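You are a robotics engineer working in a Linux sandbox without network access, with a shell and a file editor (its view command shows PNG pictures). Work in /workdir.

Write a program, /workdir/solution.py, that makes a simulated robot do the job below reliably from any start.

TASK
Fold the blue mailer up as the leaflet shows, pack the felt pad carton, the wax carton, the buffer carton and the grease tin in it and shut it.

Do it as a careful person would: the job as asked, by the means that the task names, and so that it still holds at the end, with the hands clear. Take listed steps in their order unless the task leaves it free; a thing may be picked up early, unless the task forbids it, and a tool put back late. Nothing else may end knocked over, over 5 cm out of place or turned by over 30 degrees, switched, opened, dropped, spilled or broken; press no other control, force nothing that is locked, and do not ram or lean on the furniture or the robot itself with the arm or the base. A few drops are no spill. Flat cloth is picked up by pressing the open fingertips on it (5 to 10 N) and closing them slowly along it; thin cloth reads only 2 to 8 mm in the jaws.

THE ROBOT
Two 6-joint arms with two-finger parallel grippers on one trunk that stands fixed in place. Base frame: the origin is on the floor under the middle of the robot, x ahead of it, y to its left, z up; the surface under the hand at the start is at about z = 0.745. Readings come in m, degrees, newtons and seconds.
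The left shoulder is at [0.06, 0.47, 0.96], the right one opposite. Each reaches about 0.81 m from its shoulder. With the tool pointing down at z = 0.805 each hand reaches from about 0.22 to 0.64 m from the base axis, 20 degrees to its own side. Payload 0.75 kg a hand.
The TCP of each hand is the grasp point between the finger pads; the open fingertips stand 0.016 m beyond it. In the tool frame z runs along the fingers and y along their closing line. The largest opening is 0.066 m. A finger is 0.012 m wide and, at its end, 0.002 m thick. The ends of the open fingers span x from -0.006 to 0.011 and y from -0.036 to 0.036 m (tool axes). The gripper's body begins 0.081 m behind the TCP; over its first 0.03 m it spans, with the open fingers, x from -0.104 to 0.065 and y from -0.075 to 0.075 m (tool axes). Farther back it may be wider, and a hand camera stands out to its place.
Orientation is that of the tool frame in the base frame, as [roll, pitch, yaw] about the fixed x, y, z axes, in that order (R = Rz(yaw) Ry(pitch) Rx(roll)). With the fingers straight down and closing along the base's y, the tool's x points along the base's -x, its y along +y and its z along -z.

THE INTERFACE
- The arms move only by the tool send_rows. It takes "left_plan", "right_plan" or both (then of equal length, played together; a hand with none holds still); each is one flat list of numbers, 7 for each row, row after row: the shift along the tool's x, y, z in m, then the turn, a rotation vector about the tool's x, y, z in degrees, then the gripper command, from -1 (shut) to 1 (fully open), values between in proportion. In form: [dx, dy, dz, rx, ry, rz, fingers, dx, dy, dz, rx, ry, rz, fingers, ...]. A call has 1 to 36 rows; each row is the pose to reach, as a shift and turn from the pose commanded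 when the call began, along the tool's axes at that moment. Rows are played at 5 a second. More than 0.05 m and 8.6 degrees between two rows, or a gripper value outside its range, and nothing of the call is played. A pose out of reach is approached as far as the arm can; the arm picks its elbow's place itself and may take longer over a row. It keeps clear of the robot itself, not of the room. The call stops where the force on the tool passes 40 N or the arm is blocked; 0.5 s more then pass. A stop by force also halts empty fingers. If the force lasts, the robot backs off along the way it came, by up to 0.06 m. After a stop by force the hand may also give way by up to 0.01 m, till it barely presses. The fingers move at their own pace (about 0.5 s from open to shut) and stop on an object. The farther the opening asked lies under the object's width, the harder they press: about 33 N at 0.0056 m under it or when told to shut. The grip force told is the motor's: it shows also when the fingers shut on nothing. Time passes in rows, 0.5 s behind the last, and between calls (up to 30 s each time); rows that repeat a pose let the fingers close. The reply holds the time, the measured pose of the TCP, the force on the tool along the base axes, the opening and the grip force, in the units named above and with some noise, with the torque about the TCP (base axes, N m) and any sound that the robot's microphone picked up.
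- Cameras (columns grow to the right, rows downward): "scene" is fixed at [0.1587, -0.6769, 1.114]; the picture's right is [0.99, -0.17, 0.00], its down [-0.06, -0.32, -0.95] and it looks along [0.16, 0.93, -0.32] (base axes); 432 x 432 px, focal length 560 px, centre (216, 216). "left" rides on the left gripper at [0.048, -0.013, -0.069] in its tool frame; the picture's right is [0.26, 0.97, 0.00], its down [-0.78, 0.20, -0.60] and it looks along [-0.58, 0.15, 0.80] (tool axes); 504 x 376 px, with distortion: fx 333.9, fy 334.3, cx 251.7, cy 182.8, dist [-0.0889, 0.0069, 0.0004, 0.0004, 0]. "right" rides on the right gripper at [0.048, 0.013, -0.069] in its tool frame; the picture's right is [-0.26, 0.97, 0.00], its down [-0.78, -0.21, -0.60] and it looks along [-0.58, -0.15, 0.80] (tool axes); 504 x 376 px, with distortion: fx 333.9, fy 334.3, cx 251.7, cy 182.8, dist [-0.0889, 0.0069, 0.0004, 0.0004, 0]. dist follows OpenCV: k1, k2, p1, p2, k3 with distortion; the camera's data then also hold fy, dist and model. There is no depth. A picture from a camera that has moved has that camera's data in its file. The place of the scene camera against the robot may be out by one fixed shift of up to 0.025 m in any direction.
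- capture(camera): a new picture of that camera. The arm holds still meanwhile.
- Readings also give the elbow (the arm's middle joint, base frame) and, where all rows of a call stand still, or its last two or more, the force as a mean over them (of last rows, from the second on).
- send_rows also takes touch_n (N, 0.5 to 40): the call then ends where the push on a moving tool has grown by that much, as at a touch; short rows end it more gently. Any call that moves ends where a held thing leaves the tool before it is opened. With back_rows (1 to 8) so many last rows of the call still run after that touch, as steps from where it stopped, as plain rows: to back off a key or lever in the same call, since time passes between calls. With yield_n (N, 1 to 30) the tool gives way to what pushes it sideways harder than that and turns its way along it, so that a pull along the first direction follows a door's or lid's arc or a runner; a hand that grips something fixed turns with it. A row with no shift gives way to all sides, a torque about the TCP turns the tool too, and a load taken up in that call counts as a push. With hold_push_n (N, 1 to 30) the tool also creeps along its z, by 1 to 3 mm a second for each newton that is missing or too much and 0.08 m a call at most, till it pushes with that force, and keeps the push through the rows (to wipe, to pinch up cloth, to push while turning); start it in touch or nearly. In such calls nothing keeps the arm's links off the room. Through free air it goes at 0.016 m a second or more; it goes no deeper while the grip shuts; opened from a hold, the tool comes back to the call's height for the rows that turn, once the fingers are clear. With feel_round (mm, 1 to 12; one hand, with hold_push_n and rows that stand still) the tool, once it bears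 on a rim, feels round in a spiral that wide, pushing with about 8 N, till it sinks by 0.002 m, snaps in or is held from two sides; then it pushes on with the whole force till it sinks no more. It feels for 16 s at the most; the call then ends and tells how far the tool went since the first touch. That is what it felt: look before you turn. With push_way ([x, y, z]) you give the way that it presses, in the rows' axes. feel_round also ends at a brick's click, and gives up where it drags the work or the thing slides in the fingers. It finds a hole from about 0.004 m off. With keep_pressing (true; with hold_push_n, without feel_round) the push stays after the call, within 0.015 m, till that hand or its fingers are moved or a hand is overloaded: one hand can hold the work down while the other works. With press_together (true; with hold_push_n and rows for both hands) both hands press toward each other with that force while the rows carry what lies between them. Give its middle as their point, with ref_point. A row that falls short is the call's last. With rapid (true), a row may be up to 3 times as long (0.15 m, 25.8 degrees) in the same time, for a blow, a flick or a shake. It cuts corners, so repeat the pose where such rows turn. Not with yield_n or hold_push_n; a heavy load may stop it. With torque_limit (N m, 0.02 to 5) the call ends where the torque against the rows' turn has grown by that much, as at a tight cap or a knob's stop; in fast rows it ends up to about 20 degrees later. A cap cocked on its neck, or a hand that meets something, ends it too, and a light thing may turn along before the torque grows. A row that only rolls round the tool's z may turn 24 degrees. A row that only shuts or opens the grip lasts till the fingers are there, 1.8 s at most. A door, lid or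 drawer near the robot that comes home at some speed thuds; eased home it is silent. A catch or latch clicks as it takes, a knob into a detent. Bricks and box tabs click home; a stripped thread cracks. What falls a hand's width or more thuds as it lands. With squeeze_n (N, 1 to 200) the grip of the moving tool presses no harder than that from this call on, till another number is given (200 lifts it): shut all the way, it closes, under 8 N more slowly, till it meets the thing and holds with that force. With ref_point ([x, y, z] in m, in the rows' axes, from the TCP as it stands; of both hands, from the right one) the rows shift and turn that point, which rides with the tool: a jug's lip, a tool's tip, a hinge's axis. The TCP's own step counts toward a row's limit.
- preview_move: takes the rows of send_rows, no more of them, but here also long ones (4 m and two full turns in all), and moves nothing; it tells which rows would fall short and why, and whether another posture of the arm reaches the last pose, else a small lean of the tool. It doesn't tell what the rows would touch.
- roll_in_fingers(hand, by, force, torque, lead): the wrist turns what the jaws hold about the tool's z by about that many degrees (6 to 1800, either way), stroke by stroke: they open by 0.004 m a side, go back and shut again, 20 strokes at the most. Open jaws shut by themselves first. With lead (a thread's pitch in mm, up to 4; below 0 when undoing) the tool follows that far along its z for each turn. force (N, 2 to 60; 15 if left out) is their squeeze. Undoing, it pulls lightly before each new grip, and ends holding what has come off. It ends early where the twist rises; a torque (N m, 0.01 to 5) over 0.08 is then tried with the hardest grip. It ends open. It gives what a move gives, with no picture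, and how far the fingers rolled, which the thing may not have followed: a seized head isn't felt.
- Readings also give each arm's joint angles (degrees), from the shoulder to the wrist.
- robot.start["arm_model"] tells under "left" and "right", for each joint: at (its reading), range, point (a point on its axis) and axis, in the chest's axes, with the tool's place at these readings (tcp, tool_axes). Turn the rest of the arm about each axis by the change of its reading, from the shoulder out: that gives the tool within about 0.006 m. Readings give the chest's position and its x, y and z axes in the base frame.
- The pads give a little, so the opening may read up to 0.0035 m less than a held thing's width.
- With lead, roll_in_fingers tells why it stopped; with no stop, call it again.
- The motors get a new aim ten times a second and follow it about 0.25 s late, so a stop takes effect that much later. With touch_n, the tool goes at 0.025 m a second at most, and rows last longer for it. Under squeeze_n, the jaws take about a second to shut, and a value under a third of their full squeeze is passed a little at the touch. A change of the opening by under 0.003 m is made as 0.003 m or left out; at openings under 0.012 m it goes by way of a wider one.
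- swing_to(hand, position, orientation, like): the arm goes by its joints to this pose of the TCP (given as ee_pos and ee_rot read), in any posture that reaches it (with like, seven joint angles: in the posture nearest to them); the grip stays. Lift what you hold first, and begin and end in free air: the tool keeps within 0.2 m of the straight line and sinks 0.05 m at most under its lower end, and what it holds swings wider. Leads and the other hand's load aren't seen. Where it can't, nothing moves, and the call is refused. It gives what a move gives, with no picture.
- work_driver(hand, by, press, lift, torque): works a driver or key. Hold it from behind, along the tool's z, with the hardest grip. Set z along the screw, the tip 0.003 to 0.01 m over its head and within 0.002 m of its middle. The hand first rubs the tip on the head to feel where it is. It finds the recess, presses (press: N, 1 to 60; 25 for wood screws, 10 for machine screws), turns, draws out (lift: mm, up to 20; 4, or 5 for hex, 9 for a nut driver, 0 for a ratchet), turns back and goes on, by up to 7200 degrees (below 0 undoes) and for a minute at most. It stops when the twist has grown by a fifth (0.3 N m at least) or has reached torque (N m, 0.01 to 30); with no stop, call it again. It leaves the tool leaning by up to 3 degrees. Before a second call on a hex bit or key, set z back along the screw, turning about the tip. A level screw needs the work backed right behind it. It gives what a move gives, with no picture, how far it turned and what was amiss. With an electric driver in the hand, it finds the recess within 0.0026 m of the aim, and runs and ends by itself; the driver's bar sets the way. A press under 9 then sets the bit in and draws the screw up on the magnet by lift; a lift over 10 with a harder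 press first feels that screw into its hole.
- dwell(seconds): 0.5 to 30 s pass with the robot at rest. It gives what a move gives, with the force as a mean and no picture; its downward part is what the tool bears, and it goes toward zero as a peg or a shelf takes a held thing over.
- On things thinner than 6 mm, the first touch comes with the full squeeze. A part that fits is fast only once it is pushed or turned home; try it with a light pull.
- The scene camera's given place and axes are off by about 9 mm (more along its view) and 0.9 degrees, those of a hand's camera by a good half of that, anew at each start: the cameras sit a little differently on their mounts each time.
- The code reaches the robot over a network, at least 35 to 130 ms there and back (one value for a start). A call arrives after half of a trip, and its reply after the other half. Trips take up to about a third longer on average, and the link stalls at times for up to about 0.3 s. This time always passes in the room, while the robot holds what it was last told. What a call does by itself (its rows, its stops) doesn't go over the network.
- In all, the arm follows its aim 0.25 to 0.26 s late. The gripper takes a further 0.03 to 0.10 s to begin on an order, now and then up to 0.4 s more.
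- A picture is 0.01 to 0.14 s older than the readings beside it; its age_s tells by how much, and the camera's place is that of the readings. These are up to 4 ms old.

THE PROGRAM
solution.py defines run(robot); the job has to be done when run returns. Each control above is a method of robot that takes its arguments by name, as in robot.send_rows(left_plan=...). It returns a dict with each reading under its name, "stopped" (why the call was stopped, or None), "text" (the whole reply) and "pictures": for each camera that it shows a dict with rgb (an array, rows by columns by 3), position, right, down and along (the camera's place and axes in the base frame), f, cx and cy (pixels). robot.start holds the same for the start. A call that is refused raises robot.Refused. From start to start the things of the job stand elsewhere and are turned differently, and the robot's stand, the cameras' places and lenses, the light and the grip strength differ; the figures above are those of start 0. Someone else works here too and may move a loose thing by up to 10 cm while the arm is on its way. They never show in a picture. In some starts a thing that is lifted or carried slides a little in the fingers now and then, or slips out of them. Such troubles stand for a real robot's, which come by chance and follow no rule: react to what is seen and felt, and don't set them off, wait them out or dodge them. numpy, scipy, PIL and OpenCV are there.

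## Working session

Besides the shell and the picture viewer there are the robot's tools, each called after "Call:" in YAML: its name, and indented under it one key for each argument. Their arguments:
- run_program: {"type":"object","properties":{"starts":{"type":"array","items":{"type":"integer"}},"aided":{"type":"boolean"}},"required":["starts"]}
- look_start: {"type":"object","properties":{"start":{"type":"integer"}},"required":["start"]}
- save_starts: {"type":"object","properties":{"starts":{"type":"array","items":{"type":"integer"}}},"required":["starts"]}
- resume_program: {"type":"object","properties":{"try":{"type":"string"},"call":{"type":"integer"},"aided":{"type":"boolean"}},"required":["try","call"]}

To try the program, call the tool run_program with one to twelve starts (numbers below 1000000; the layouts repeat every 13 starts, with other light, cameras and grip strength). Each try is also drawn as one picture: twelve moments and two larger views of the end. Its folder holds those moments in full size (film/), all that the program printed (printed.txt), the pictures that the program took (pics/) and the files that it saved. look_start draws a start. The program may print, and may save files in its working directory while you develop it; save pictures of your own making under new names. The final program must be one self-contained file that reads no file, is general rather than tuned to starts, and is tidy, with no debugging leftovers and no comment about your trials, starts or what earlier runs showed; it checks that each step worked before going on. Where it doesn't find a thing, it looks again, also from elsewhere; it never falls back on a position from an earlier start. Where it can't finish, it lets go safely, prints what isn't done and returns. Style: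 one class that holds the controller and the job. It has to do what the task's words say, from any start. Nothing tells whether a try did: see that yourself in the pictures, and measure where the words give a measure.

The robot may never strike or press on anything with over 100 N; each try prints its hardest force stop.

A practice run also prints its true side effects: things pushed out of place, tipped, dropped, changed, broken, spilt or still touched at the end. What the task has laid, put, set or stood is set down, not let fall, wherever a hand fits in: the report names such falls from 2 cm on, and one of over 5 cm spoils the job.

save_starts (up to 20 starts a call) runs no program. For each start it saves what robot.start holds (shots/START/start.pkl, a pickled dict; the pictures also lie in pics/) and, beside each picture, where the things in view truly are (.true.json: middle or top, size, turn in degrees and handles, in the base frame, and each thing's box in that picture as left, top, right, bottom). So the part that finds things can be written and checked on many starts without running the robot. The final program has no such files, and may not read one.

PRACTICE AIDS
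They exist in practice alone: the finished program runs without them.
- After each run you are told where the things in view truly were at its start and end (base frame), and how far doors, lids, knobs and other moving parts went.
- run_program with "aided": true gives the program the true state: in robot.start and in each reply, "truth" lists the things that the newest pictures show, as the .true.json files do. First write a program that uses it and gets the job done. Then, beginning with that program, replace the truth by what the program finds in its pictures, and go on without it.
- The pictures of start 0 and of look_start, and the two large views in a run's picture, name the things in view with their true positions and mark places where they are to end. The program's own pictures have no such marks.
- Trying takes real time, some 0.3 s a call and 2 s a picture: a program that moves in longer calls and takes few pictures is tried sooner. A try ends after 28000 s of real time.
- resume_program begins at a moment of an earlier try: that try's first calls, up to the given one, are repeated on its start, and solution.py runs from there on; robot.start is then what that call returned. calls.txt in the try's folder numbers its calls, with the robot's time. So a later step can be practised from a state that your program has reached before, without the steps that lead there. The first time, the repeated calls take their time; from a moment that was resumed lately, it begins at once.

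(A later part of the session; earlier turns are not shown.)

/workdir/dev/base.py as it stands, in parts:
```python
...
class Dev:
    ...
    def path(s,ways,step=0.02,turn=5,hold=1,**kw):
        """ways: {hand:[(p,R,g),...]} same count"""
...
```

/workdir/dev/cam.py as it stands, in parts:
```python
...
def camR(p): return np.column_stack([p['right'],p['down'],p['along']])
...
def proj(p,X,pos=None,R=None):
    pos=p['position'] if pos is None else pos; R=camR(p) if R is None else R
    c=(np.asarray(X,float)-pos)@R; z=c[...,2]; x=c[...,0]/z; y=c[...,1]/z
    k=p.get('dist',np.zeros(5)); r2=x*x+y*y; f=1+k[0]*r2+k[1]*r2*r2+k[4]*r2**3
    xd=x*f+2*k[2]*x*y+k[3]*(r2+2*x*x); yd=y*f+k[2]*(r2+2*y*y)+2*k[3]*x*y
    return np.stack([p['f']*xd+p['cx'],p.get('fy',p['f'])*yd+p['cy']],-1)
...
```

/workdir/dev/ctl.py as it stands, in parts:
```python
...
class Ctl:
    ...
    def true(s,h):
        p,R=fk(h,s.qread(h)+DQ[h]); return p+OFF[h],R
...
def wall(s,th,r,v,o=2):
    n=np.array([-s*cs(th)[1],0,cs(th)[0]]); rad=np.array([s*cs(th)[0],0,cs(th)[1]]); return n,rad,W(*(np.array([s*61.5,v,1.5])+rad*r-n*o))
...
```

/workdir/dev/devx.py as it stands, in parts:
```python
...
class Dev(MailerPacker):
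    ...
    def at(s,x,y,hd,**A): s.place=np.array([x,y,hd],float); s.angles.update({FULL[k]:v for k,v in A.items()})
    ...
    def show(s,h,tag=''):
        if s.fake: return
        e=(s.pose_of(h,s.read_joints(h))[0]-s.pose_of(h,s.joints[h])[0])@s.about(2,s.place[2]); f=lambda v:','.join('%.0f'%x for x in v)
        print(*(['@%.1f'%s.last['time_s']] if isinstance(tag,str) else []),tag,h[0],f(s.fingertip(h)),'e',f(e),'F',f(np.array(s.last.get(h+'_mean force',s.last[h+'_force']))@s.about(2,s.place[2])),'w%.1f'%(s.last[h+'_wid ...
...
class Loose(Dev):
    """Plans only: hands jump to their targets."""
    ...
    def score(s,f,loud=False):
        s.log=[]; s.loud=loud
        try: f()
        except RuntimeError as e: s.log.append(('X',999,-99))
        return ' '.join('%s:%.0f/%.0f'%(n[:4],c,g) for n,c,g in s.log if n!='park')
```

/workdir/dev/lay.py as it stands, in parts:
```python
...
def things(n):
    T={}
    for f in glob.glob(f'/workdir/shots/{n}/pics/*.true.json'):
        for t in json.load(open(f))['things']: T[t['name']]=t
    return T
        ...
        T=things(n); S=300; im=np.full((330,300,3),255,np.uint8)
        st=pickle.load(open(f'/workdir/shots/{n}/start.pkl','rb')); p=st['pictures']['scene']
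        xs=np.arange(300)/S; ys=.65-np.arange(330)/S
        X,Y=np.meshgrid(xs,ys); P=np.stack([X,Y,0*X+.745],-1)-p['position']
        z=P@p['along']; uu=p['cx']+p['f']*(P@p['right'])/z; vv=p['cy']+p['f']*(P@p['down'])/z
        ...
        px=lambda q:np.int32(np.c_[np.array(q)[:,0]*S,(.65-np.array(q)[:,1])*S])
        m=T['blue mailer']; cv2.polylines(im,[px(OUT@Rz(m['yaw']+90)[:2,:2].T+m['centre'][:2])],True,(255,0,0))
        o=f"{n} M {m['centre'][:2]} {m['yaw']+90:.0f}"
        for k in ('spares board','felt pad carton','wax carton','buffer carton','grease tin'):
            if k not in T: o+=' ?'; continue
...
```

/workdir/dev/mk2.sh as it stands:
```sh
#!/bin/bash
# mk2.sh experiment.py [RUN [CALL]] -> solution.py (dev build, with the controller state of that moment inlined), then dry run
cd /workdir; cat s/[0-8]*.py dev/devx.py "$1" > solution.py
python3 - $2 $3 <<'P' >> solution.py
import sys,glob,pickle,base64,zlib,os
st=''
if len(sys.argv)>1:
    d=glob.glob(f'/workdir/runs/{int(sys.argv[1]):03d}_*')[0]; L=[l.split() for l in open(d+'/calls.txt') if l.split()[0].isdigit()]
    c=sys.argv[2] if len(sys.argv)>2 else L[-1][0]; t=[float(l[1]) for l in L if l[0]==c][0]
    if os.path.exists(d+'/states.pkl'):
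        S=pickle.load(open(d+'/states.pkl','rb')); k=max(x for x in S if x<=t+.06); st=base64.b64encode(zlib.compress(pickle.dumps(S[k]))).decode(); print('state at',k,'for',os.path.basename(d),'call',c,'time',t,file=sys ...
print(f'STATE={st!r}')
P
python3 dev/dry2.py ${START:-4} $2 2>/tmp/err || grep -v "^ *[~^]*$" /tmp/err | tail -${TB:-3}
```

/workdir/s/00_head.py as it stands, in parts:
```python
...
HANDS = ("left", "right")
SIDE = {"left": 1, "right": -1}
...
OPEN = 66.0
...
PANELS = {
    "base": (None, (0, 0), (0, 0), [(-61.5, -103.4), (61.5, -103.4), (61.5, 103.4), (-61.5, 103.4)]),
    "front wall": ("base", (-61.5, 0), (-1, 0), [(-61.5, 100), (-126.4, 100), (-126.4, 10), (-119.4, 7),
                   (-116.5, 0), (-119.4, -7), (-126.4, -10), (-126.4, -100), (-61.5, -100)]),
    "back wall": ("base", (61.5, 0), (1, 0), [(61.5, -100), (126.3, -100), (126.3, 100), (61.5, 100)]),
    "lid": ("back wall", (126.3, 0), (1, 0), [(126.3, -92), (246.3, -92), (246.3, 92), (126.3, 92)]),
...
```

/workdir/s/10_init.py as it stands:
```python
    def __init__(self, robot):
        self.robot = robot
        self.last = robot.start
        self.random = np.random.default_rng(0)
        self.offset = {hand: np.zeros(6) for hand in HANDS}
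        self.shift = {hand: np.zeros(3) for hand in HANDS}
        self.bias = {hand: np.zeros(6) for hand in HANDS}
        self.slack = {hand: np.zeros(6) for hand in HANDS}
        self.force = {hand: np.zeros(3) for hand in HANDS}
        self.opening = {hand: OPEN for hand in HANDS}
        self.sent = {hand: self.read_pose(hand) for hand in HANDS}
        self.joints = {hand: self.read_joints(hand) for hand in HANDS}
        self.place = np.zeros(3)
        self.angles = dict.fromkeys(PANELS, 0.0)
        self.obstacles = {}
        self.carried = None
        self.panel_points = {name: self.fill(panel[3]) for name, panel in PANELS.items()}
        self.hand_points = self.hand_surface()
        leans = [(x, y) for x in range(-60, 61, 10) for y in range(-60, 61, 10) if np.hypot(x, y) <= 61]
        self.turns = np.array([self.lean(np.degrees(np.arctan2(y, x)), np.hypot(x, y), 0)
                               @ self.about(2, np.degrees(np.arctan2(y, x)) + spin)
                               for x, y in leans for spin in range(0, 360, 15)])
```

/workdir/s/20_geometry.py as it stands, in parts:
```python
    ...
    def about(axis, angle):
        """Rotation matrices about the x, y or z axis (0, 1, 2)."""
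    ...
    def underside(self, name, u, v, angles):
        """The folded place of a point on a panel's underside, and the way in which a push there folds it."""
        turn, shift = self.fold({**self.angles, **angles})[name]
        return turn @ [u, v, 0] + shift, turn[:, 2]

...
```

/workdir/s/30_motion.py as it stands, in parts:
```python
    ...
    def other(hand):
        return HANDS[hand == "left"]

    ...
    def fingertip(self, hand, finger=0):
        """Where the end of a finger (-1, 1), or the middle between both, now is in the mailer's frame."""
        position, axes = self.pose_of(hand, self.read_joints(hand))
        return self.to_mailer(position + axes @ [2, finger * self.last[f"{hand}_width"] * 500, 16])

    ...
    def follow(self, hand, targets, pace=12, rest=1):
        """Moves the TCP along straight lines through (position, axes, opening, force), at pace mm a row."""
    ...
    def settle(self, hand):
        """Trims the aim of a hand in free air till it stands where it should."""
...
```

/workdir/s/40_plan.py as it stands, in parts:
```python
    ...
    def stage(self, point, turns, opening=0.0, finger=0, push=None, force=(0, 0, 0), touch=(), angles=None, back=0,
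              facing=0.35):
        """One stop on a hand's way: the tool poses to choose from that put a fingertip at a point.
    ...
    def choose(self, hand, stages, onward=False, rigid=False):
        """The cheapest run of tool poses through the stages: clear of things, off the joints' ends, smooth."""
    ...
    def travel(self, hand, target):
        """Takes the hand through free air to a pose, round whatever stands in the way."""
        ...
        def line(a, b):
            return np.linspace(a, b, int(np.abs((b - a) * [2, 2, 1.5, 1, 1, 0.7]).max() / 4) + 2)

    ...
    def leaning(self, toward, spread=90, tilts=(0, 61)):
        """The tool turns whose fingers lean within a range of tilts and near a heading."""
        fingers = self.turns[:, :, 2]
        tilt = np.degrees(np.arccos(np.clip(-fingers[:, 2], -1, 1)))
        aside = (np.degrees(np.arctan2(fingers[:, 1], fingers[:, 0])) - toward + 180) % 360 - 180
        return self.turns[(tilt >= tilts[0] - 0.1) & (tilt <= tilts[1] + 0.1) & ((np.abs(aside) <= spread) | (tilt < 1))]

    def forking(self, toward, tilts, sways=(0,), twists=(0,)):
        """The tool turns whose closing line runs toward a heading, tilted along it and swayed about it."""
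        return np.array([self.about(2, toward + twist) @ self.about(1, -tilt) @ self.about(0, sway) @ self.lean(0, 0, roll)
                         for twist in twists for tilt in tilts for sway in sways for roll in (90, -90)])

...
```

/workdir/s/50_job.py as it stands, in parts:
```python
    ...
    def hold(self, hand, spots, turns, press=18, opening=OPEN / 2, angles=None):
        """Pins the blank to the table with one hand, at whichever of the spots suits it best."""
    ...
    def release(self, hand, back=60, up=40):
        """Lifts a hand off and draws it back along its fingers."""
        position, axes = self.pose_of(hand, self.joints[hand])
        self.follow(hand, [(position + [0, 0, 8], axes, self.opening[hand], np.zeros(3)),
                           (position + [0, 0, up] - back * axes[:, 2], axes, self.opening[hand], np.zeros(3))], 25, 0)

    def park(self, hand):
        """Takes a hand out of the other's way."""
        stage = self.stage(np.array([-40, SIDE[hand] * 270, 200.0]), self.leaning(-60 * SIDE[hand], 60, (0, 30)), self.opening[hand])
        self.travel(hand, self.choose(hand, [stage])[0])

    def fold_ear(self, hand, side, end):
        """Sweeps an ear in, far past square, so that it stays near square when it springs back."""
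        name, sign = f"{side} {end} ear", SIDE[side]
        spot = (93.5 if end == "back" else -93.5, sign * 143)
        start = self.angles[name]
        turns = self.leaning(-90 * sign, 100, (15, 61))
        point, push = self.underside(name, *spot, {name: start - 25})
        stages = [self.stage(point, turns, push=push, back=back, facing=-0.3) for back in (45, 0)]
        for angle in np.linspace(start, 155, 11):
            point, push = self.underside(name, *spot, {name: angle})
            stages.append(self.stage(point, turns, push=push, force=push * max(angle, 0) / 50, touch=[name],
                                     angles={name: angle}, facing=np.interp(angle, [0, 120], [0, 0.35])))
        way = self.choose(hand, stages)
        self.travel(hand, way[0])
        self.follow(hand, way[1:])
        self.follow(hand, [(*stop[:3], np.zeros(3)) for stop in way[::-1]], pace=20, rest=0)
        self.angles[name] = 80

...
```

View /tmp/a.png

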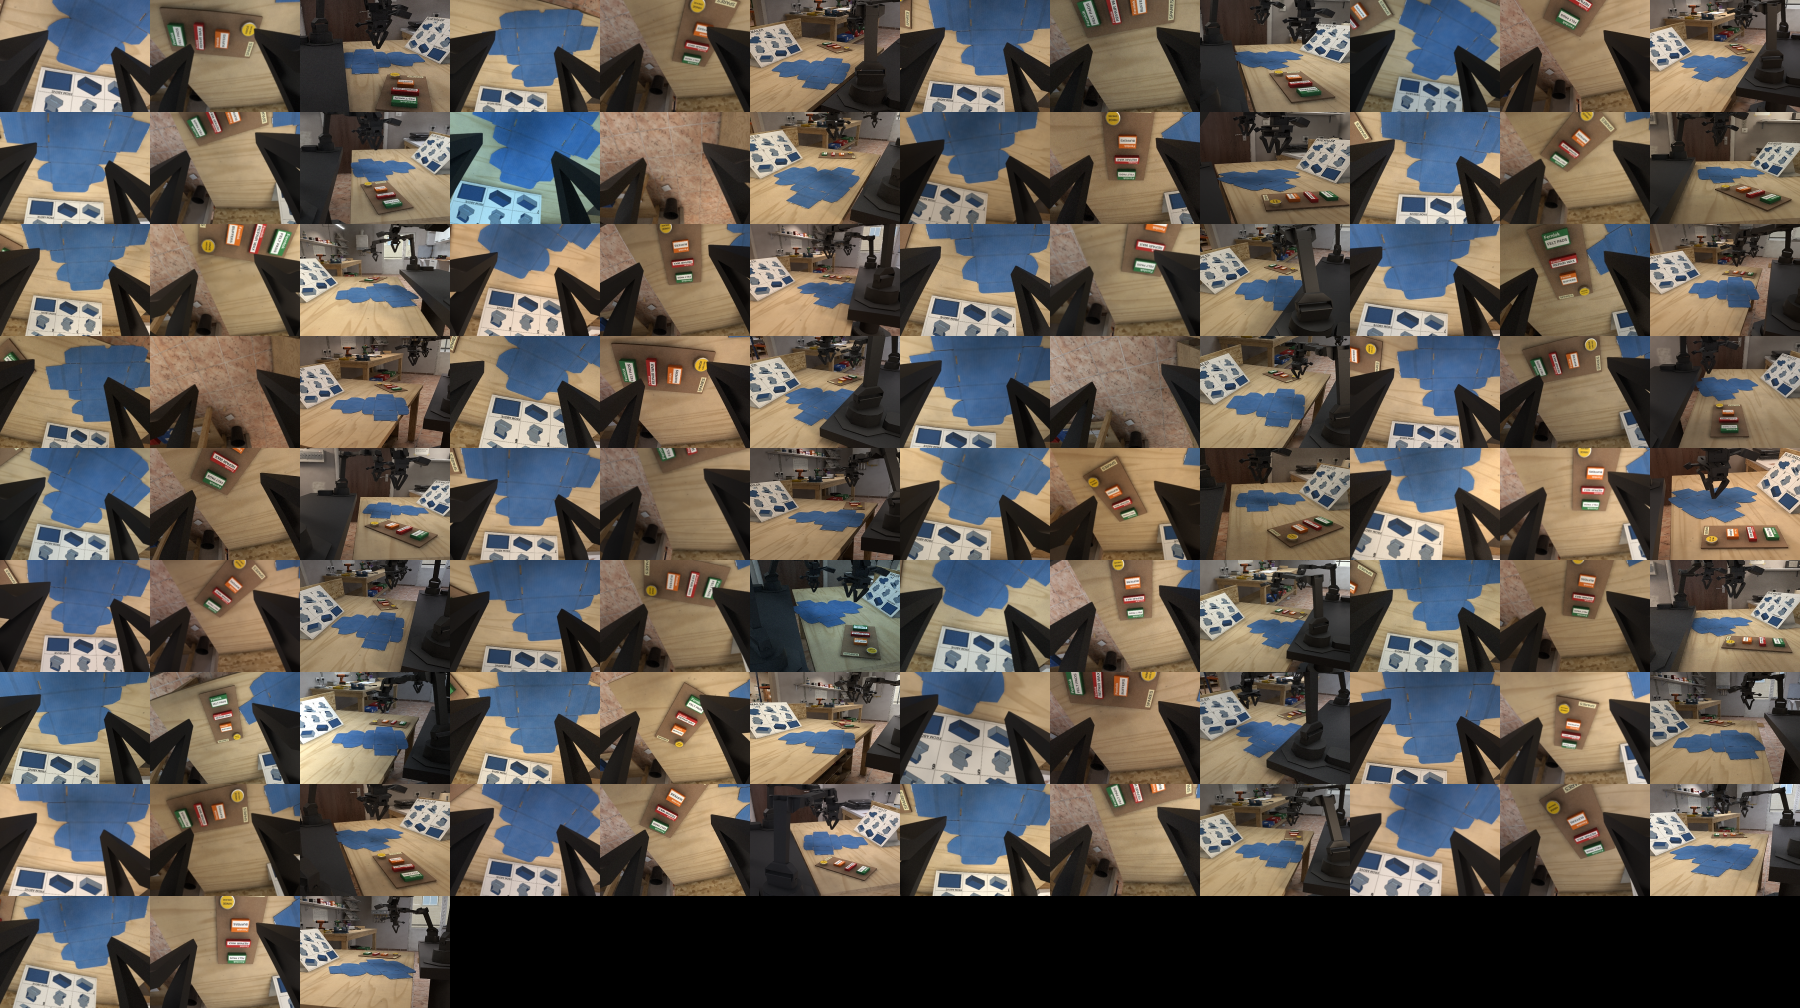

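```bash
cd /workdir; python3 - <<'E'
import sys; sys.path.insert(0,'dev')
from lay import *
import pickle,cam
for n in range(13):
    o=''
    for m in (n,n+13,n+26):
        if m>32: continue
        T=things(m); a=T['blue mailer']; b=T.get('wax carton',{'centre':[0,0],'yaw':0}); o+=f" | {m}: {a['centre'][:2]} {a['yaw']+90:.0f} wax {b['centre'][:2]} {b['yaw']:.0f}"
    print(o)
ims=[]
for n in range(13):
    S=250; im=np.full((330,250,3),255,np.uint8); xs=np.arange(250)/S; ys=.6-np.arange(330)/S; X,Y=np.meshgrid(xs,ys)
    for m in (n+26,n+13,n):
        if m>32 or things(m)['blue mailer']['centre']!=things(n)['blue mailer']['centre']: continue
        st=pickle.load(open(f'/workdir/shots/{m}/start.pkl','rb'))
        for c in ('right','left'):
            p=st['pictures'][c]; P=np.stack([X,Y,0*X+.745],-1); uv=cam.proj(p,P).astype('f'); cc=(P-p['position'])@cam.camR(p); bad=(cc[...,2]<.02)|(np.hypot(cc[...,0],cc[...,1])>1.2*cc[...,2]); uv[bad]=-9
            r=cv2.remap(p['rgb'][...,::-1].copy(),uv[...,0],uv[...,1],cv2.INTER_LINEAR); k=r.max(2)>60; im[k]=r[k]
    for y in (-.6,-.4,-.2,0): cv2.line(im,(0,int((.6-y)*S)),(12,int((.6-y)*S)),(0,0,255)); cv2.putText(im,str(y),(12,int((.6-y)*S)+4),0,.35,(0,0,255),1)
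    cv2.putText(im,str(n),(5,20),0,.7,(0,0,255),2); ims.append(im)
ims+=[ims[0]*0]
cv2.imwrite('/tmp/a.png',np.vstack([np.hstack(ims[i:i+7]) for i in (0,7)]))
E
```

```text
 | 0: [0.284, 0.305] -6 wax [0.354, -0.157] 160 | 13: [0.284, 0.305] -6 wax [0.354, -0.157] 160 | 26: [0.284, 0.305] -6 wax [0.354, -0.157] 160
 | 1: [0.404, 0.181] 15 wax [0.627, -0.297] -116 | 14: [0.404, 0.181] 15 wax [0.627, -0.297] -116 | 27: [0.404, 0.181] 15 wax [0.627, -0.297] -116
 | 2: [0.316, 0.228] 18 wax [0.39, -0.243] -180 | 15: [0.316, 0.228] 18 wax [0.39, -0.243] -180 | 28: [0.316, 0.228] 18 wax [0.39, -0.243] -180
 | 3: [0.377, 0.241] -11 wax [0.408, -0.206] -140 | 16: [0.377, 0.241] -11 wax [0.408, -0.206] -140 | 29: [0.377, 0.241] -11 wax [0.408, -0.206] -140
 | 4: [0.386, 0.152] 6 wax [0.411, -0.278] -169 | 17: [0.386, 0.152] 6 wax [0.41, -0.278] -169 | 30: [0.386, 0.152] 6 wax [0.41, -0.278] -169
 | 5: [0.372, 0.346] -5 wax [0.543, -0.127] -69 | 18: [0.372, 0.346] -5 wax [0.543, -0.127] -69 | 31: [0.372, 0.346] -5 wax [0.543, -0.127] -69
 | 6: [0.36, 0.341] 26 wax [0.483, -0.021] -101 | 19: [0.36, 0.341] 26 wax [0.483, -0.021] -101 | 32: [0.36, 0.341] 26 wax [0.483, -0.021] -101
 | 7: [0.34, 0.239] 5 wax [0.462, -0.211] -147 | 20: [0.34, 0.239] 5 wax [0.462, -0.211] -147
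 | 8: [0.322, 0.092] 15 wax [0.45, -0.281] -23 | 21: [0.322, 0.092] 15 wax [0.45, -0.281] -23
 | 9: [0.261, 0.257] -12 wax [0.4, -0.104] -102 | 22: [0.261, 0.257] -12 wax [0.4, -0.104] -102
 | 10: [0.286, 0.108] 21 wax [0.507, -0.266] -109 | 23: [0.286, 0.108] 21 wax [0.507, -0.266] -109
 | 11: [0.374, 0.177] 18 wax [0.403, -0.142] 88 | 24: [0.374, 0.177] 18 wax [0.403, -0.142] 88
 | 12: [0.431, 0.313] 19 wax [0.513, -0.095] 46 | 25: [0.431, 0.313] 19 wax [0.513, -0.095] 46
```

View /tmp/a.png

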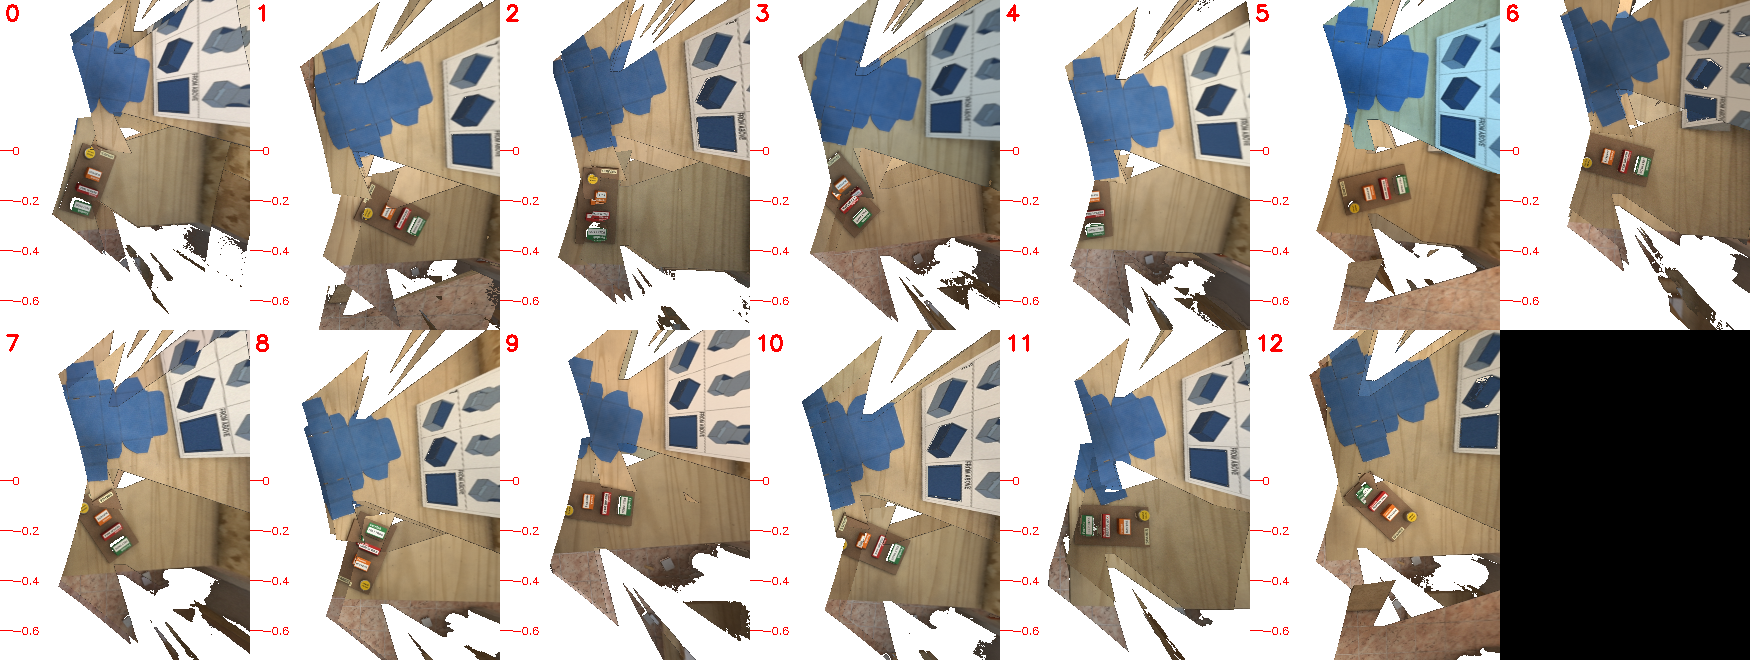

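```bash
cd /workdir
python3 - <<'E'
s=open('s/50_job.py').read()
i=s.index('    def fold_ear')
s=s[:i]+'''    def touch_table(self, hand, way, finger):
        """Comes down onto the table along a way, and tells by how much the fingertip stays above where it should."""
        self.travel(hand, way[0])
        self.follow(hand, way[1:2])
        self.settle(hand)
        self.follow(hand, way[2:3], pace=4, rest=2)
        axes = way[2][1]
        return self.fingertip(hand, np.sign(axes[:, 1] @ self.about(2, self.place[2]) @ finger))[2]

    def pry_ear(self, hand, end, push):
        """Presses a fingertip against the edge of a flat ear and lifts it by friction, so that a finger fits under."""
        sign, u = SIDE[hand], 90 if end == "back" else -90
        outward, turns = np.array([0, sign, 0.0]), self.forking(-90 * sign, [7], range(-20, 21, 10))

        def stages(floor):
            stops = [(162.5, 40, 0, 0), (162.5, 6, 0, 0), (162.5, -2, 0, -2), (157, floor, push, -1)]
            stops += [(100 + 57 * np.cos(angle), floor + 57 * np.sin(angle), push, 2) for angle in np.radians(range(5, 36, 5))]
            return [self.stage(np.array([u, sign * v, z]), turns, OPEN, outward, force=[0, 0, up] - inward * outward)
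                    for v, z, inward, up in stops + [(168, 42, 0, 0), (168, 70, 0, 0)]]

        floor = self.touch_table(hand, self.choose(hand, stages(0), rigid=True), outward)
        way = self.choose(hand, stages(floor), onward=True, rigid=True)
        self.follow(hand, way[3:4], pace=3, rest=2)
        self.show(hand, 'floor %.1f' % floor)
        self.follow(hand, way[4:-2], rest=0)
        self.show(hand, 'pried')
        self.follow(hand, way[-2:], rest=0)

    def lift_wall(self, hand, end, far):
        """Slides one finger under a raised ear and on under its wall, and carries the wall up past square."""
        sign, ahead, name = SIDE[hand], 1 if end == "back" else -1, f"{end} wall"
        touch, down = [name, f"{hand} {end} ear"], np.array([0, 0, -1.0])
        low, slanted = self.forking(-90 * sign, [56], twists=(-10, 0, 10)), self.leaning(-90 * sign, 25, (50, 61))

        def stages(floor):
            stops = [self.stage(np.array([ahead * u, sign * v, z]), low, OPEN, down, force=force * down, touch=touch)
                     for u, v, z, force in ((100, 180, 50, 0), (100, 166, 6, 0), (100, 166, -2, 2), (100, 160, floor + 2, 0),
                                            (106, 120, floor + 2, 0), (110, 100, floor + 3, 0), (114, 78, floor + 7, 0))]
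            for angle in [*np.linspace(15, far, 8), *np.linspace(far, far / 2 - 12, 4)[1:]]:
                point, push = self.underside(name, ahead * 119, sign * 75, {name: angle})
                across = np.abs(slanted[..., 1] @ push)
                stops.append(self.stage(point, slanted[across > 0.93 * across.max()], OPEN, -push, touch=touch,
                                        force=push * angle / 50 * (len(stops) < 15),
                                        angles={name: max(angle, far / 2 * (len(stops) > 14))}))
            return stops

        floor = self.touch_table(hand, self.choose(hand, stages(0)), down)
        way = self.choose(hand, stages(floor)[3:], onward=True)
        self.follow(hand, way[:4], pace=8, rest=0)
        self.show(hand, 'under %.1f' % floor)
        self.follow(hand, way[4:], rest=0)
        self.release(hand, 110, 10)
        self.angles[name] = 0.55 * far - 10

    def set_wall(self, hand, end):
        """Pushes a wall far over inward, so that it stays upright. The holder makes way for the lid."""
        sign, ahead, name = SIDE[hand], 1 if end == "back" else -1, f"{end} wall"
        start, turns, stages = self.angles[name], self.leaning(-90 * sign - 45 * sign * ahead, 75, (10, 61)), []
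        angles = [start - 12, *np.linspace(start, 120, 6), 130, 140, 150, 157]
        for angle in angles:
            point, push = self.underside(name, ahead * 118, sign * np.interp(angle, [55, 85], [80, 55]), {name: angle})
            force = max(min(angle - start, 0.45 * angle + 7.5), 0) / 8.5
            toward_hinge = np.cross(push, [0, -ahead, 0]) * np.interp(angle, [70, 110, 140, 175], [0.3, 0.9, 0.6, 0.1])
            if not stages:
                stages.append(self.stage(point, turns, push=push, back=70, facing=0))
            stages.append(self.stage(point, turns, push=push, force=force * (push + toward_hinge), touch=[name],
                                     angles={name: np.clip(angle, start, 150)}, facing=np.interp(angle, [50, 120], [0, 0.35])))
        way = self.choose(hand, stages)
        self.travel(hand, way[0])
        self.follow(hand, way[1:8], pace=8)
        self.show(hand, 'at 120')
        if end == "back":
            self.release(self.other(hand), 150, 10)
        self.follow(hand, way[8:], pace=5, rest=2)
        self.show(hand, 'at 150')
        self.follow(hand, [(*stop[:3], stop[3] * share) for stop, share in zip(way[-2:1:-1], np.linspace(0.6, 0, 9))], rest=0)
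        self.release(hand, 90, 10)
        self.angles[name] = 78

    def pin_base(self, hand, end):
        """Holds the base down for work on the front or the back wall."""
        spots = [(u, SIDE[hand] * v) for u in ((-75, -55, -35) if end == "back" else (15, 25)) for v in (55, 70)]
        self.hold(hand, spots, self.leaning(-80 * SIDE[hand], 40, (20, 61)), 20, 0, {f"{end} wall": 120 if end == "back" else 150})

'''+s[i:]
open('s/50_job.py','w').write(s)
E
cat dev/e38.py | head -30; cat > dev/e42.py <<'E'
def exp(s):
    s=Loose(s.robot); s.fake=True
    def reset(x,y,h,**A):
        s.angles=dict.fromkeys(PANELS,0.0); s.at(x,y,h,**A); s.opening={k:66 for k in HANDS}; s.score(lambda:(s.park('left'),s.park('right')))
    s.settle=lambda h:None; s.touch_table=lambda h,w,f:(s.follow(h,w[2:3]),0)[1]
    for x,y,h in ((280,210,0),(280,210,-15),(280,210,15),(340,210,0),(420,210,0),(420,210,-15),(420,170,0),(440,200,10)):
        reset(x,y,h); print(x,y,h,s.score(lambda:(s.pin_base('right','back'),s.pry_ear('left','back',6),s.lift_wall('left','back',120),s.set_wall('left','back'))))
    for x,y,h in ((380,210,0),(410,210,0),(410,210,-15),(410,210,15),(420,170,0)):
        reset(x,y,h,bw=78); print(x,y,h,s.score(lambda:(s.pin_base('right','front'),s.pry_ear('left','front',6),s.lift_wall('left','front',110),s.set_wall('left','front'))))
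E
time dev/mk2.sh dev/e42.py
```

```text
def exp(s):
    d=Loose(s.robot); J=copy.deepcopy(d.joints)
    for hd in (-20,0,20):
      for x in (370,400,430):
        o=[]
        for y in (0,40,80):
            d.joints=copy.deepcopy(J); d.place=np.array((x,y,hd),float); d.angles.update({'flap':0,'lid':0,'left wing':0,'right wing':0}); r=[]
            for f,a in ((lambda:(d.park('right'),d.clamp_side('left')),{}),(lambda:d.fold_flap('right'),{'flap':68}),(lambda:d.fold_wing('right'),{'right wing':98}),(lambda:(d.park('left'),d.clamp_side('right')),{}),(lambda:d.fold_wing('left'),{'left wing':98}),(lambda:(d.park('right'),d.press_ridge('left'),d.shut_lid('right')),{})):
                d.score(f); d.angles.update(a); r.append(sum(c for n,c,g in d.log))
            o.append(' '.join('%3.0f'%min(c,999) for c in r))
        print(hd,x,' | '.join(o))
280 210 0 hold:47/-2 pry_:1/62 pry_:1/62 lift:360/-7 lift:356/-7 set_:93/-7
280 210 -15 hold:82/-10 pry_:2/62 pry_:1/62 lift:358/-7 lift:354/-7 set_:125/-2
280 210 15 hold:29/2 pry_:2/42 pry_:2/42 lift:384/-10 lift:378/-10 set_:92/-7
340 210 0 hold:25/5 pry_:2/62 pry_:1/62 lift:359/-7 lift:355/-7 set_:121/-2
420 210 0 hold:2/22 pry_:2/62 pry_:1/62 lift:358/-7 lift:356/-7 set_:275/-16
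420 210 -15 hold:4/15 pry_:1/79 pry_:1/79 lift:357/-7 lift:355/-7 set_:336/-15
420 170 0 hold:2/22 pry_:1/79 pry_:1/79 lift:358/-7 lift:356/-7 set_:279/-16
440 200 10 hold:2/16 pry_:2/79 pry_:1/79 lift:361/-7 lift:356/-7 set_:235/-10
380 210 0 hold:40/3 pry_:3/35 pry_:2/35 lift:37/15 lift:34/18 set_:104/-7
410 210 0 hold:66/-4 pry_:2/35 pry_:2/35 lift:36/15 lift:33/18 set_:49/0
410 210 -15 hold:36/3 pry_:1/35 pry_:1/35 lift:33/15 lift:31/18 set_:19/10
410 210 15 hold:97/-4 pry_:2/35 pry_:2/35 lift:45/13 lift:41/13 set_:62/5
420 170 0 hold:38/3 pry_:2/35 pry_:1/35 lift:37/15 lift:34/18 set_:30/10
dry ok: robot 0 s, cpu 81.5 s, max rotvec step 0.0
real	1m22.430s
user	1m22.664s
sys	0m17.227s
```

```bash
cd /workdir; cat > dev/e42.py <<'E'
def exp(s):
    s=Loose(s.robot); s.fake=True
    def reset(x,y,h,**A):
        s.angles=dict.fromkeys(PANELS,0.0); s.at(x,y,h,**A); s.opening={k:66 for k in HANDS}; s.score(lambda:(s.park('left'),s.park('right')))
    s.settle=lambda h:None; s.touch_table=lambda h,w,f:(s.follow(h,w[2:3]),0)[1]
    for x,y,h in ((280,210,0),(420,210,0)):
        reset(x,y,h); print(x,y,h,s.score(lambda:(s.pin_base('right','back'),s.lift_wall('left','back',120),s.set_wall('left','back')),True))
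    for x,y,h in ((410,210,0),):
        reset(x,y,h,bw=78); print(x,y,h,s.score(lambda:(s.pin_base('right','front'),s.lift_wall('left','front',110),s.set_wall('left','front')),True))
E
time dev/mk2.sh dev/e42.py
```

```text
choose r q5 48 cost 47 gap 16 -1 -2 | 45/28/-15 90/20/-75 90/20/-90 rw:b[  67  -20 -107] 2 lid:b[  67  -26 -104] 2
choose l q5 -67 cost 360 gap 40 23 15 19 19 20 24 2 1 -4 -4 -7 -5 -1 -1 -1 -6 -5 | -90/56/-90 -90/56/-90 -99/61/-171 -99/61/-141 lw:b[-28  28 -86] -5 lid:f 7
choose l q5 -62 cost 356 gap 19 19 20 24 2 1 -4 -4 -7 -5 -1 -1 -1 -6 -5 | -90/56/-90 -90/60/-120 -99/61/174 -99/61/-141 lw:b[-28  28 -86] -5 lid:f 7
choose l q5 109 cost 93 gap 23 2 -7 6 6 8 9 9 9 9 9 9 | -149/58/119 -171/61/126 158/54/112 169/51/101 lid:b[-27  64 -86] -5 flap:b[-29  67 -91] -4
280 210 0 hold:47/-2 lift:360/-7 lift:356/-7 set_:93/-7
choose r q5 30 cost 2 gap 20 22 22 | 56/36/-26 56/36/-26 56/36/-26
choose l q5 75 cost 359 gap 40 23 15 19 19 20 24 2 1 -4 -4 -7 -5 -1 -1 -1 -6 -5 | -90/56/-90 -90/56/-90 -99/61/-171 -99/61/-141 lw:b[-28  28 -86] -5 lid:f 7
choose l q5 70 cost 356 gap 19 19 20 24 2 1 -4 -4 -7 -5 -1 -1 -1 -6 -5 | -90/56/-90 -90/60/-120 -99/61/174 -99/61/-141 lw:b[-28  28 -86] -5 lid:f 7
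choose l q5 85 cost 275 gap 8 -3 -0 -16 -9 8 9 9 9 9 9 8 | -99/61/-156 -135/57/-120 -143/50/-127 -143/50/-127 lw:b[-19 -11 -96] -14 flap:b[-66 -18 -99] -3
420 210 0 hold:2/20 lift:359/-7 lift:356/-7 set_:275/-16
choose r q5 20 cost 64 gap 25 0 -4 | 63/45/-48 63/45/-48 63/45/-48 rfe:f -2 fw:f -2
choose l q5 69 cost 36 gap 40 23 15 19 19 20 24 18 37 34 40 36 40 39 28 40 39 35 | -100/56/-90 -100/56/-90 -79/51/-26 -79/51/-41
choose l q5 63 cost 33 gap 19 19 20 24 18 37 34 40 36 40 39 28 40 39 35 | -100/56/-90 -79/51/-56 -79/51/-11 -79/51/-41
choose l q5 -40 cost 49 gap 10 0 7 18 31 38 37 37 37 35 34 33 | 0/40/-180 14/41/166 14/41/166 14/41/166 lfe:f 21 fw:b[-22 -86  -9] 56
410 210 0 hold:64/-4 lift:36/15 lift:33/18 set_:49/0
dry ok: robot 0 s, cpu 19.8 s, max rotvec step 0.0
real	0m20.493s
user	0m19.725s
sys	0m4.929s
```

```bash
cd /workdir; python3 - <<'E'
s=open('s/10_init.py').read()
s=s.replace('for x in range(-60, 61, 10) for y in range(-60, 61, 10) if np.hypot(x, y) <= 61','for x in range(-80, 81, 10) for y in range(-80, 81, 10) if np.hypot(x, y) <= 81')
open('s/10_init.py','w').write(s)
s=open('s/50_job.py').read()
s=s.replace('self.leaning(-90 * sign, 25, (50, 61))','self.leaning(-90 * sign, 25, (50, 81))').replace('self.underside(name, ahead * 119, sign * 75, {name: angle})','self.underside(name, ahead * 117, sign * 83, {name: angle})').replace('(114, 78, floor + 7, 0)','(114, 83, floor + 6, 0)')
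s=s.replace('self.leaning(-90 * sign - 45 * sign * ahead, 75, (10, 61))','self.leaning(-90 * sign - 40 * sign * ahead, 50, (20, 81))').replace('np.interp(angle, [55, 85], [80, 55])','np.interp(angle, [55, 120], [88, 70])').replace('point, push = self.underside(name, ahead * 118, sign * np','point, push = self.underside(name, ahead * 116, sign * np').replace('facing=np.interp(angle, [50, 120], [0, 0.35])))\n        way = self.choose(hand, stages)\n        self.travel(hand, way[0])\n        self.follow(hand, way[1:8], pace=8)','facing=np.interp(angle, [50, 120], [0, 0.3])))\n        way = self.choose(hand, stages)\n        self.travel(hand, way[0])\n        self.follow(hand, way[1:8], pace=8)')
open('s/50_job.py','w').write(s)
E
sed -i 's/((280,210,0),(420,210,0))/((280,210,0),(330,210,0),(380,210,0))/' dev/e42.py; time dev/mk2.sh dev/e42.py
```

```text
choose r q5 48 cost 47 gap 16 -1 -2 | 45/28/-15 90/20/-75 90/20/-90 rw:b[  67  -20 -107] 2 lid:b[  67  -26 -104] 2
choose l q5 -67 cost 181 gap 40 23 15 19 19 20 23 -3 0 5 6 7 7 6 5 7 5 10 | -90/56/-90 -100/56/-90 -106/73/-164 -98/71/-157 lw:f -2 lid:f 3
choose l q5 -62 cost 177 gap 19 19 20 23 -3 0 5 6 7 7 6 5 7 5 10 | -90/56/-90 -113/76/-112 -98/71/173 -98/71/-157 lw:f -2 lid:f 3
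choose l q5 110 cost 58 gap 22 2 6 7 8 8 8 10 11 11 11 10 | -158/54/173 -162/63/-168 -135/57/-135 -143/50/-127 flap:b[-82  26 -93] 4 lid:b[-79  20 -89] 7
280 210 0 hold:47/-2 lift:181/-3 lift:177/-3 set_:58/2
choose r q5 29 cost 30 gap 12 4 4 | 56/36/79 45/42/105 45/42/105 rw:b[-81  27 -92] 5 lid:b[-41  80 -85] 8
choose l q5 -69 cost 183 gap 40 23 15 19 19 20 23 -3 5 6 6 7 7 6 5 7 5 10 | -90/56/-90 -100/56/-90 -106/73/-164 -98/71/-157 lw:f -2 lid:f 3
choose l q5 -65 cost 177 gap 19 19 20 23 -3 5 6 6 7 7 6 5 7 5 10 | -90/56/-90 -106/73/-104 -98/71/173 -98/71/-157 lw:f -2 lid:f 3
choose l q5 104 cost 66 gap 20 3 6 7 8 8 8 10 11 11 11 10 | -135/57/165 -162/63/-168 -135/57/-135 -143/50/-127 lw:b[-58 -10 -92] 4 lw:f 10
330 210 0 hold:30/4 lift:183/-3 lift:177/-3 set_:66/3
choose r q5 27 cost 4 gap 22 15 18 | 56/36/-146 56/36/-146 56/36/-146
choose l q5 79 cost 184 gap 40 23 15 19 19 20 23 -3 0 5 6 7 7 6 5 7 5 10 | -100/56/-90 -100/56/-90 -106/73/-164 -98/71/-157 lw:f -2 lid:f 3
choose l q5 75 cost 181 gap 19 19 20 23 -3 0 5 6 7 7 6 5 7 5 10 | -100/56/-90 -113/76/-112 -98/71/173 -98/71/-157 lw:f -2 lid:f 3
choose l q5 101 cost 101 gap 16 1 -0 5 7 8 10 11 11 11 10 11 | -121/58/151 -135/71/-165 -149/58/-121 -169/51/-101 lw:f 2 lbe:f 4
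380 210 0 hold:4/15 lift:184/-3 lift:181/-3 set_:101/-0
choose r q5 20 cost 65 gap 25 0 -4 | 63/45/-48 63/45/-48 63/45/-48 rfe:f -2 fw:f -2
choose l q5 61 cost 53 gap 40 23 15 19 19 20 23 13 15 26 34 21 22 39 18 39 40 40 | -80/56/-90 -80/56/-90 -81/61/-24 -79/51/-41
choose l q5 57 cost 49 gap 19 19 20 23 13 15 26 34 21 22 39 18 39 40 40 | -80/56/-90 -72/63/-48 -79/51/-11 -79/51/-41
choose l q5 -31 cost 54 gap 5 3 9 12 17 21 25 29 29 29 28 25 | -14/41/179 0/40/-180 0/40/-180 0/40/-180 lfe:f 13 fw:b[-17  12   3] 67
410 210 0 hold:65/-4 lift:53/13 lift:49/13 set_:54/3
dry ok: robot 0 s, cpu 35.3 s, max rotvec step 0.0
real	0m35.862s
user	0m32.551s
sys	0m8.340s
```

```bash
cd /workdir; python3 - <<'E'
s=open('s/50_job.py').read()
s=s.replace('touch, down = [name, f"{hand} {end} ear"], np','touch, down = [name, f"{hand} {end} ear", "lid", f"{hand} wing"], np').replace('else (15, 25)) for v','else (26, 32)) for v').replace('120 if end == "back" else 150})','120 if end == "back" else 140})')
open('s/50_job.py','w').write(s)
E
cat > /tmp/col.py <<'E'
import pickle,json,cv2,numpy as np
np.set_printoptions(precision=2,suppress=True,linewidth=200)
H=np.zeros((2,500,700)); out={}
for n in range(33):
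    st=pickle.load(open(f'/workdir/shots/{n}/start.pkl','rb')); im=cv2.GaussianBlur(st['pictures']['right']['rgb'].astype('f'),(0,0),1.2)
    T={t['name']:t for t in json.load(open(f'/workdir/shots/{n}/pics/000_right.true.json'))['things']}
    L=np.log(im+4); a=L[...,0]-L[...,1]; b=L[...,2]-L[...,1]; v=im.max(2)
    k=(v>np.percentile(v,60))&(b<-.2); 
    if k.sum()<9000 or 'wax carton' not in T: continue
    t=np.median(im[k],0); ta,tb=np.median(a[k]),np.median(b[k]); o=f'{n} table {t.round()} {ta:.2f} {tb:.2f}'
    m=v>.3*t[0]; x=np.clip((a-ta)[m]*200+300,0,699).astype(int); y=np.clip((b-tb)[m]*200+330,0,499).astype(int); np.add.at(H[0],(y,x),1)
    y=np.clip(np.log(v/t[0]+1e-3)*180+400,0,499).astype(int).ravel(); x=np.clip((a-ta)*200+300,0,699).astype(int).ravel(); np.add.at(H[1],(y,x),1)
    if n<14: print(o)
I=(255*np.log1p(H)/9).clip(0,255).astype(np.uint8); I=[cv2.applyColorMap(i,cv2.COLORMAP_TURBO) for i in I]
for i,y0,sc in zip(I,(330,400),(200,180)):
    for g in np.arange(-2,2.1,.5):
        cv2.putText(i,str(g),(int(300+g*200),495),0,.4,(255,255,255)); cv2.putText(i,str(g),(2,int(y0+g*sc)),0,.4,(255,255,255))
cv2.imwrite('/tmp/a.png',np.hstack(I))
E
python3 /tmp/col.py
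```

```text
0 table [158. 139. 107.] 0.12 -0.24
1 table [134. 113.  84.] 0.16 -0.28
2 table [137. 122.  93.] 0.11 -0.25
3 table [158. 132.  98.] 0.18 -0.28
4 table [167. 144. 110.] 0.14 -0.26
5 table [174. 137. 109.] 0.23 -0.22
6 table [144. 119.  88.] 0.18 -0.29
7 table [164. 139. 101.] 0.16 -0.30
8 table [170. 145. 106.] 0.15 -0.30
9 table [154. 128.  93.] 0.17 -0.30
10 table [152. 132.  99.] 0.14 -0.27
11 table [138. 119.  87.] 0.14 -0.29
12 table [156. 122.  96.] 0.24 -0.23
13 table [172. 140. 103.] 0.20 -0.28
```

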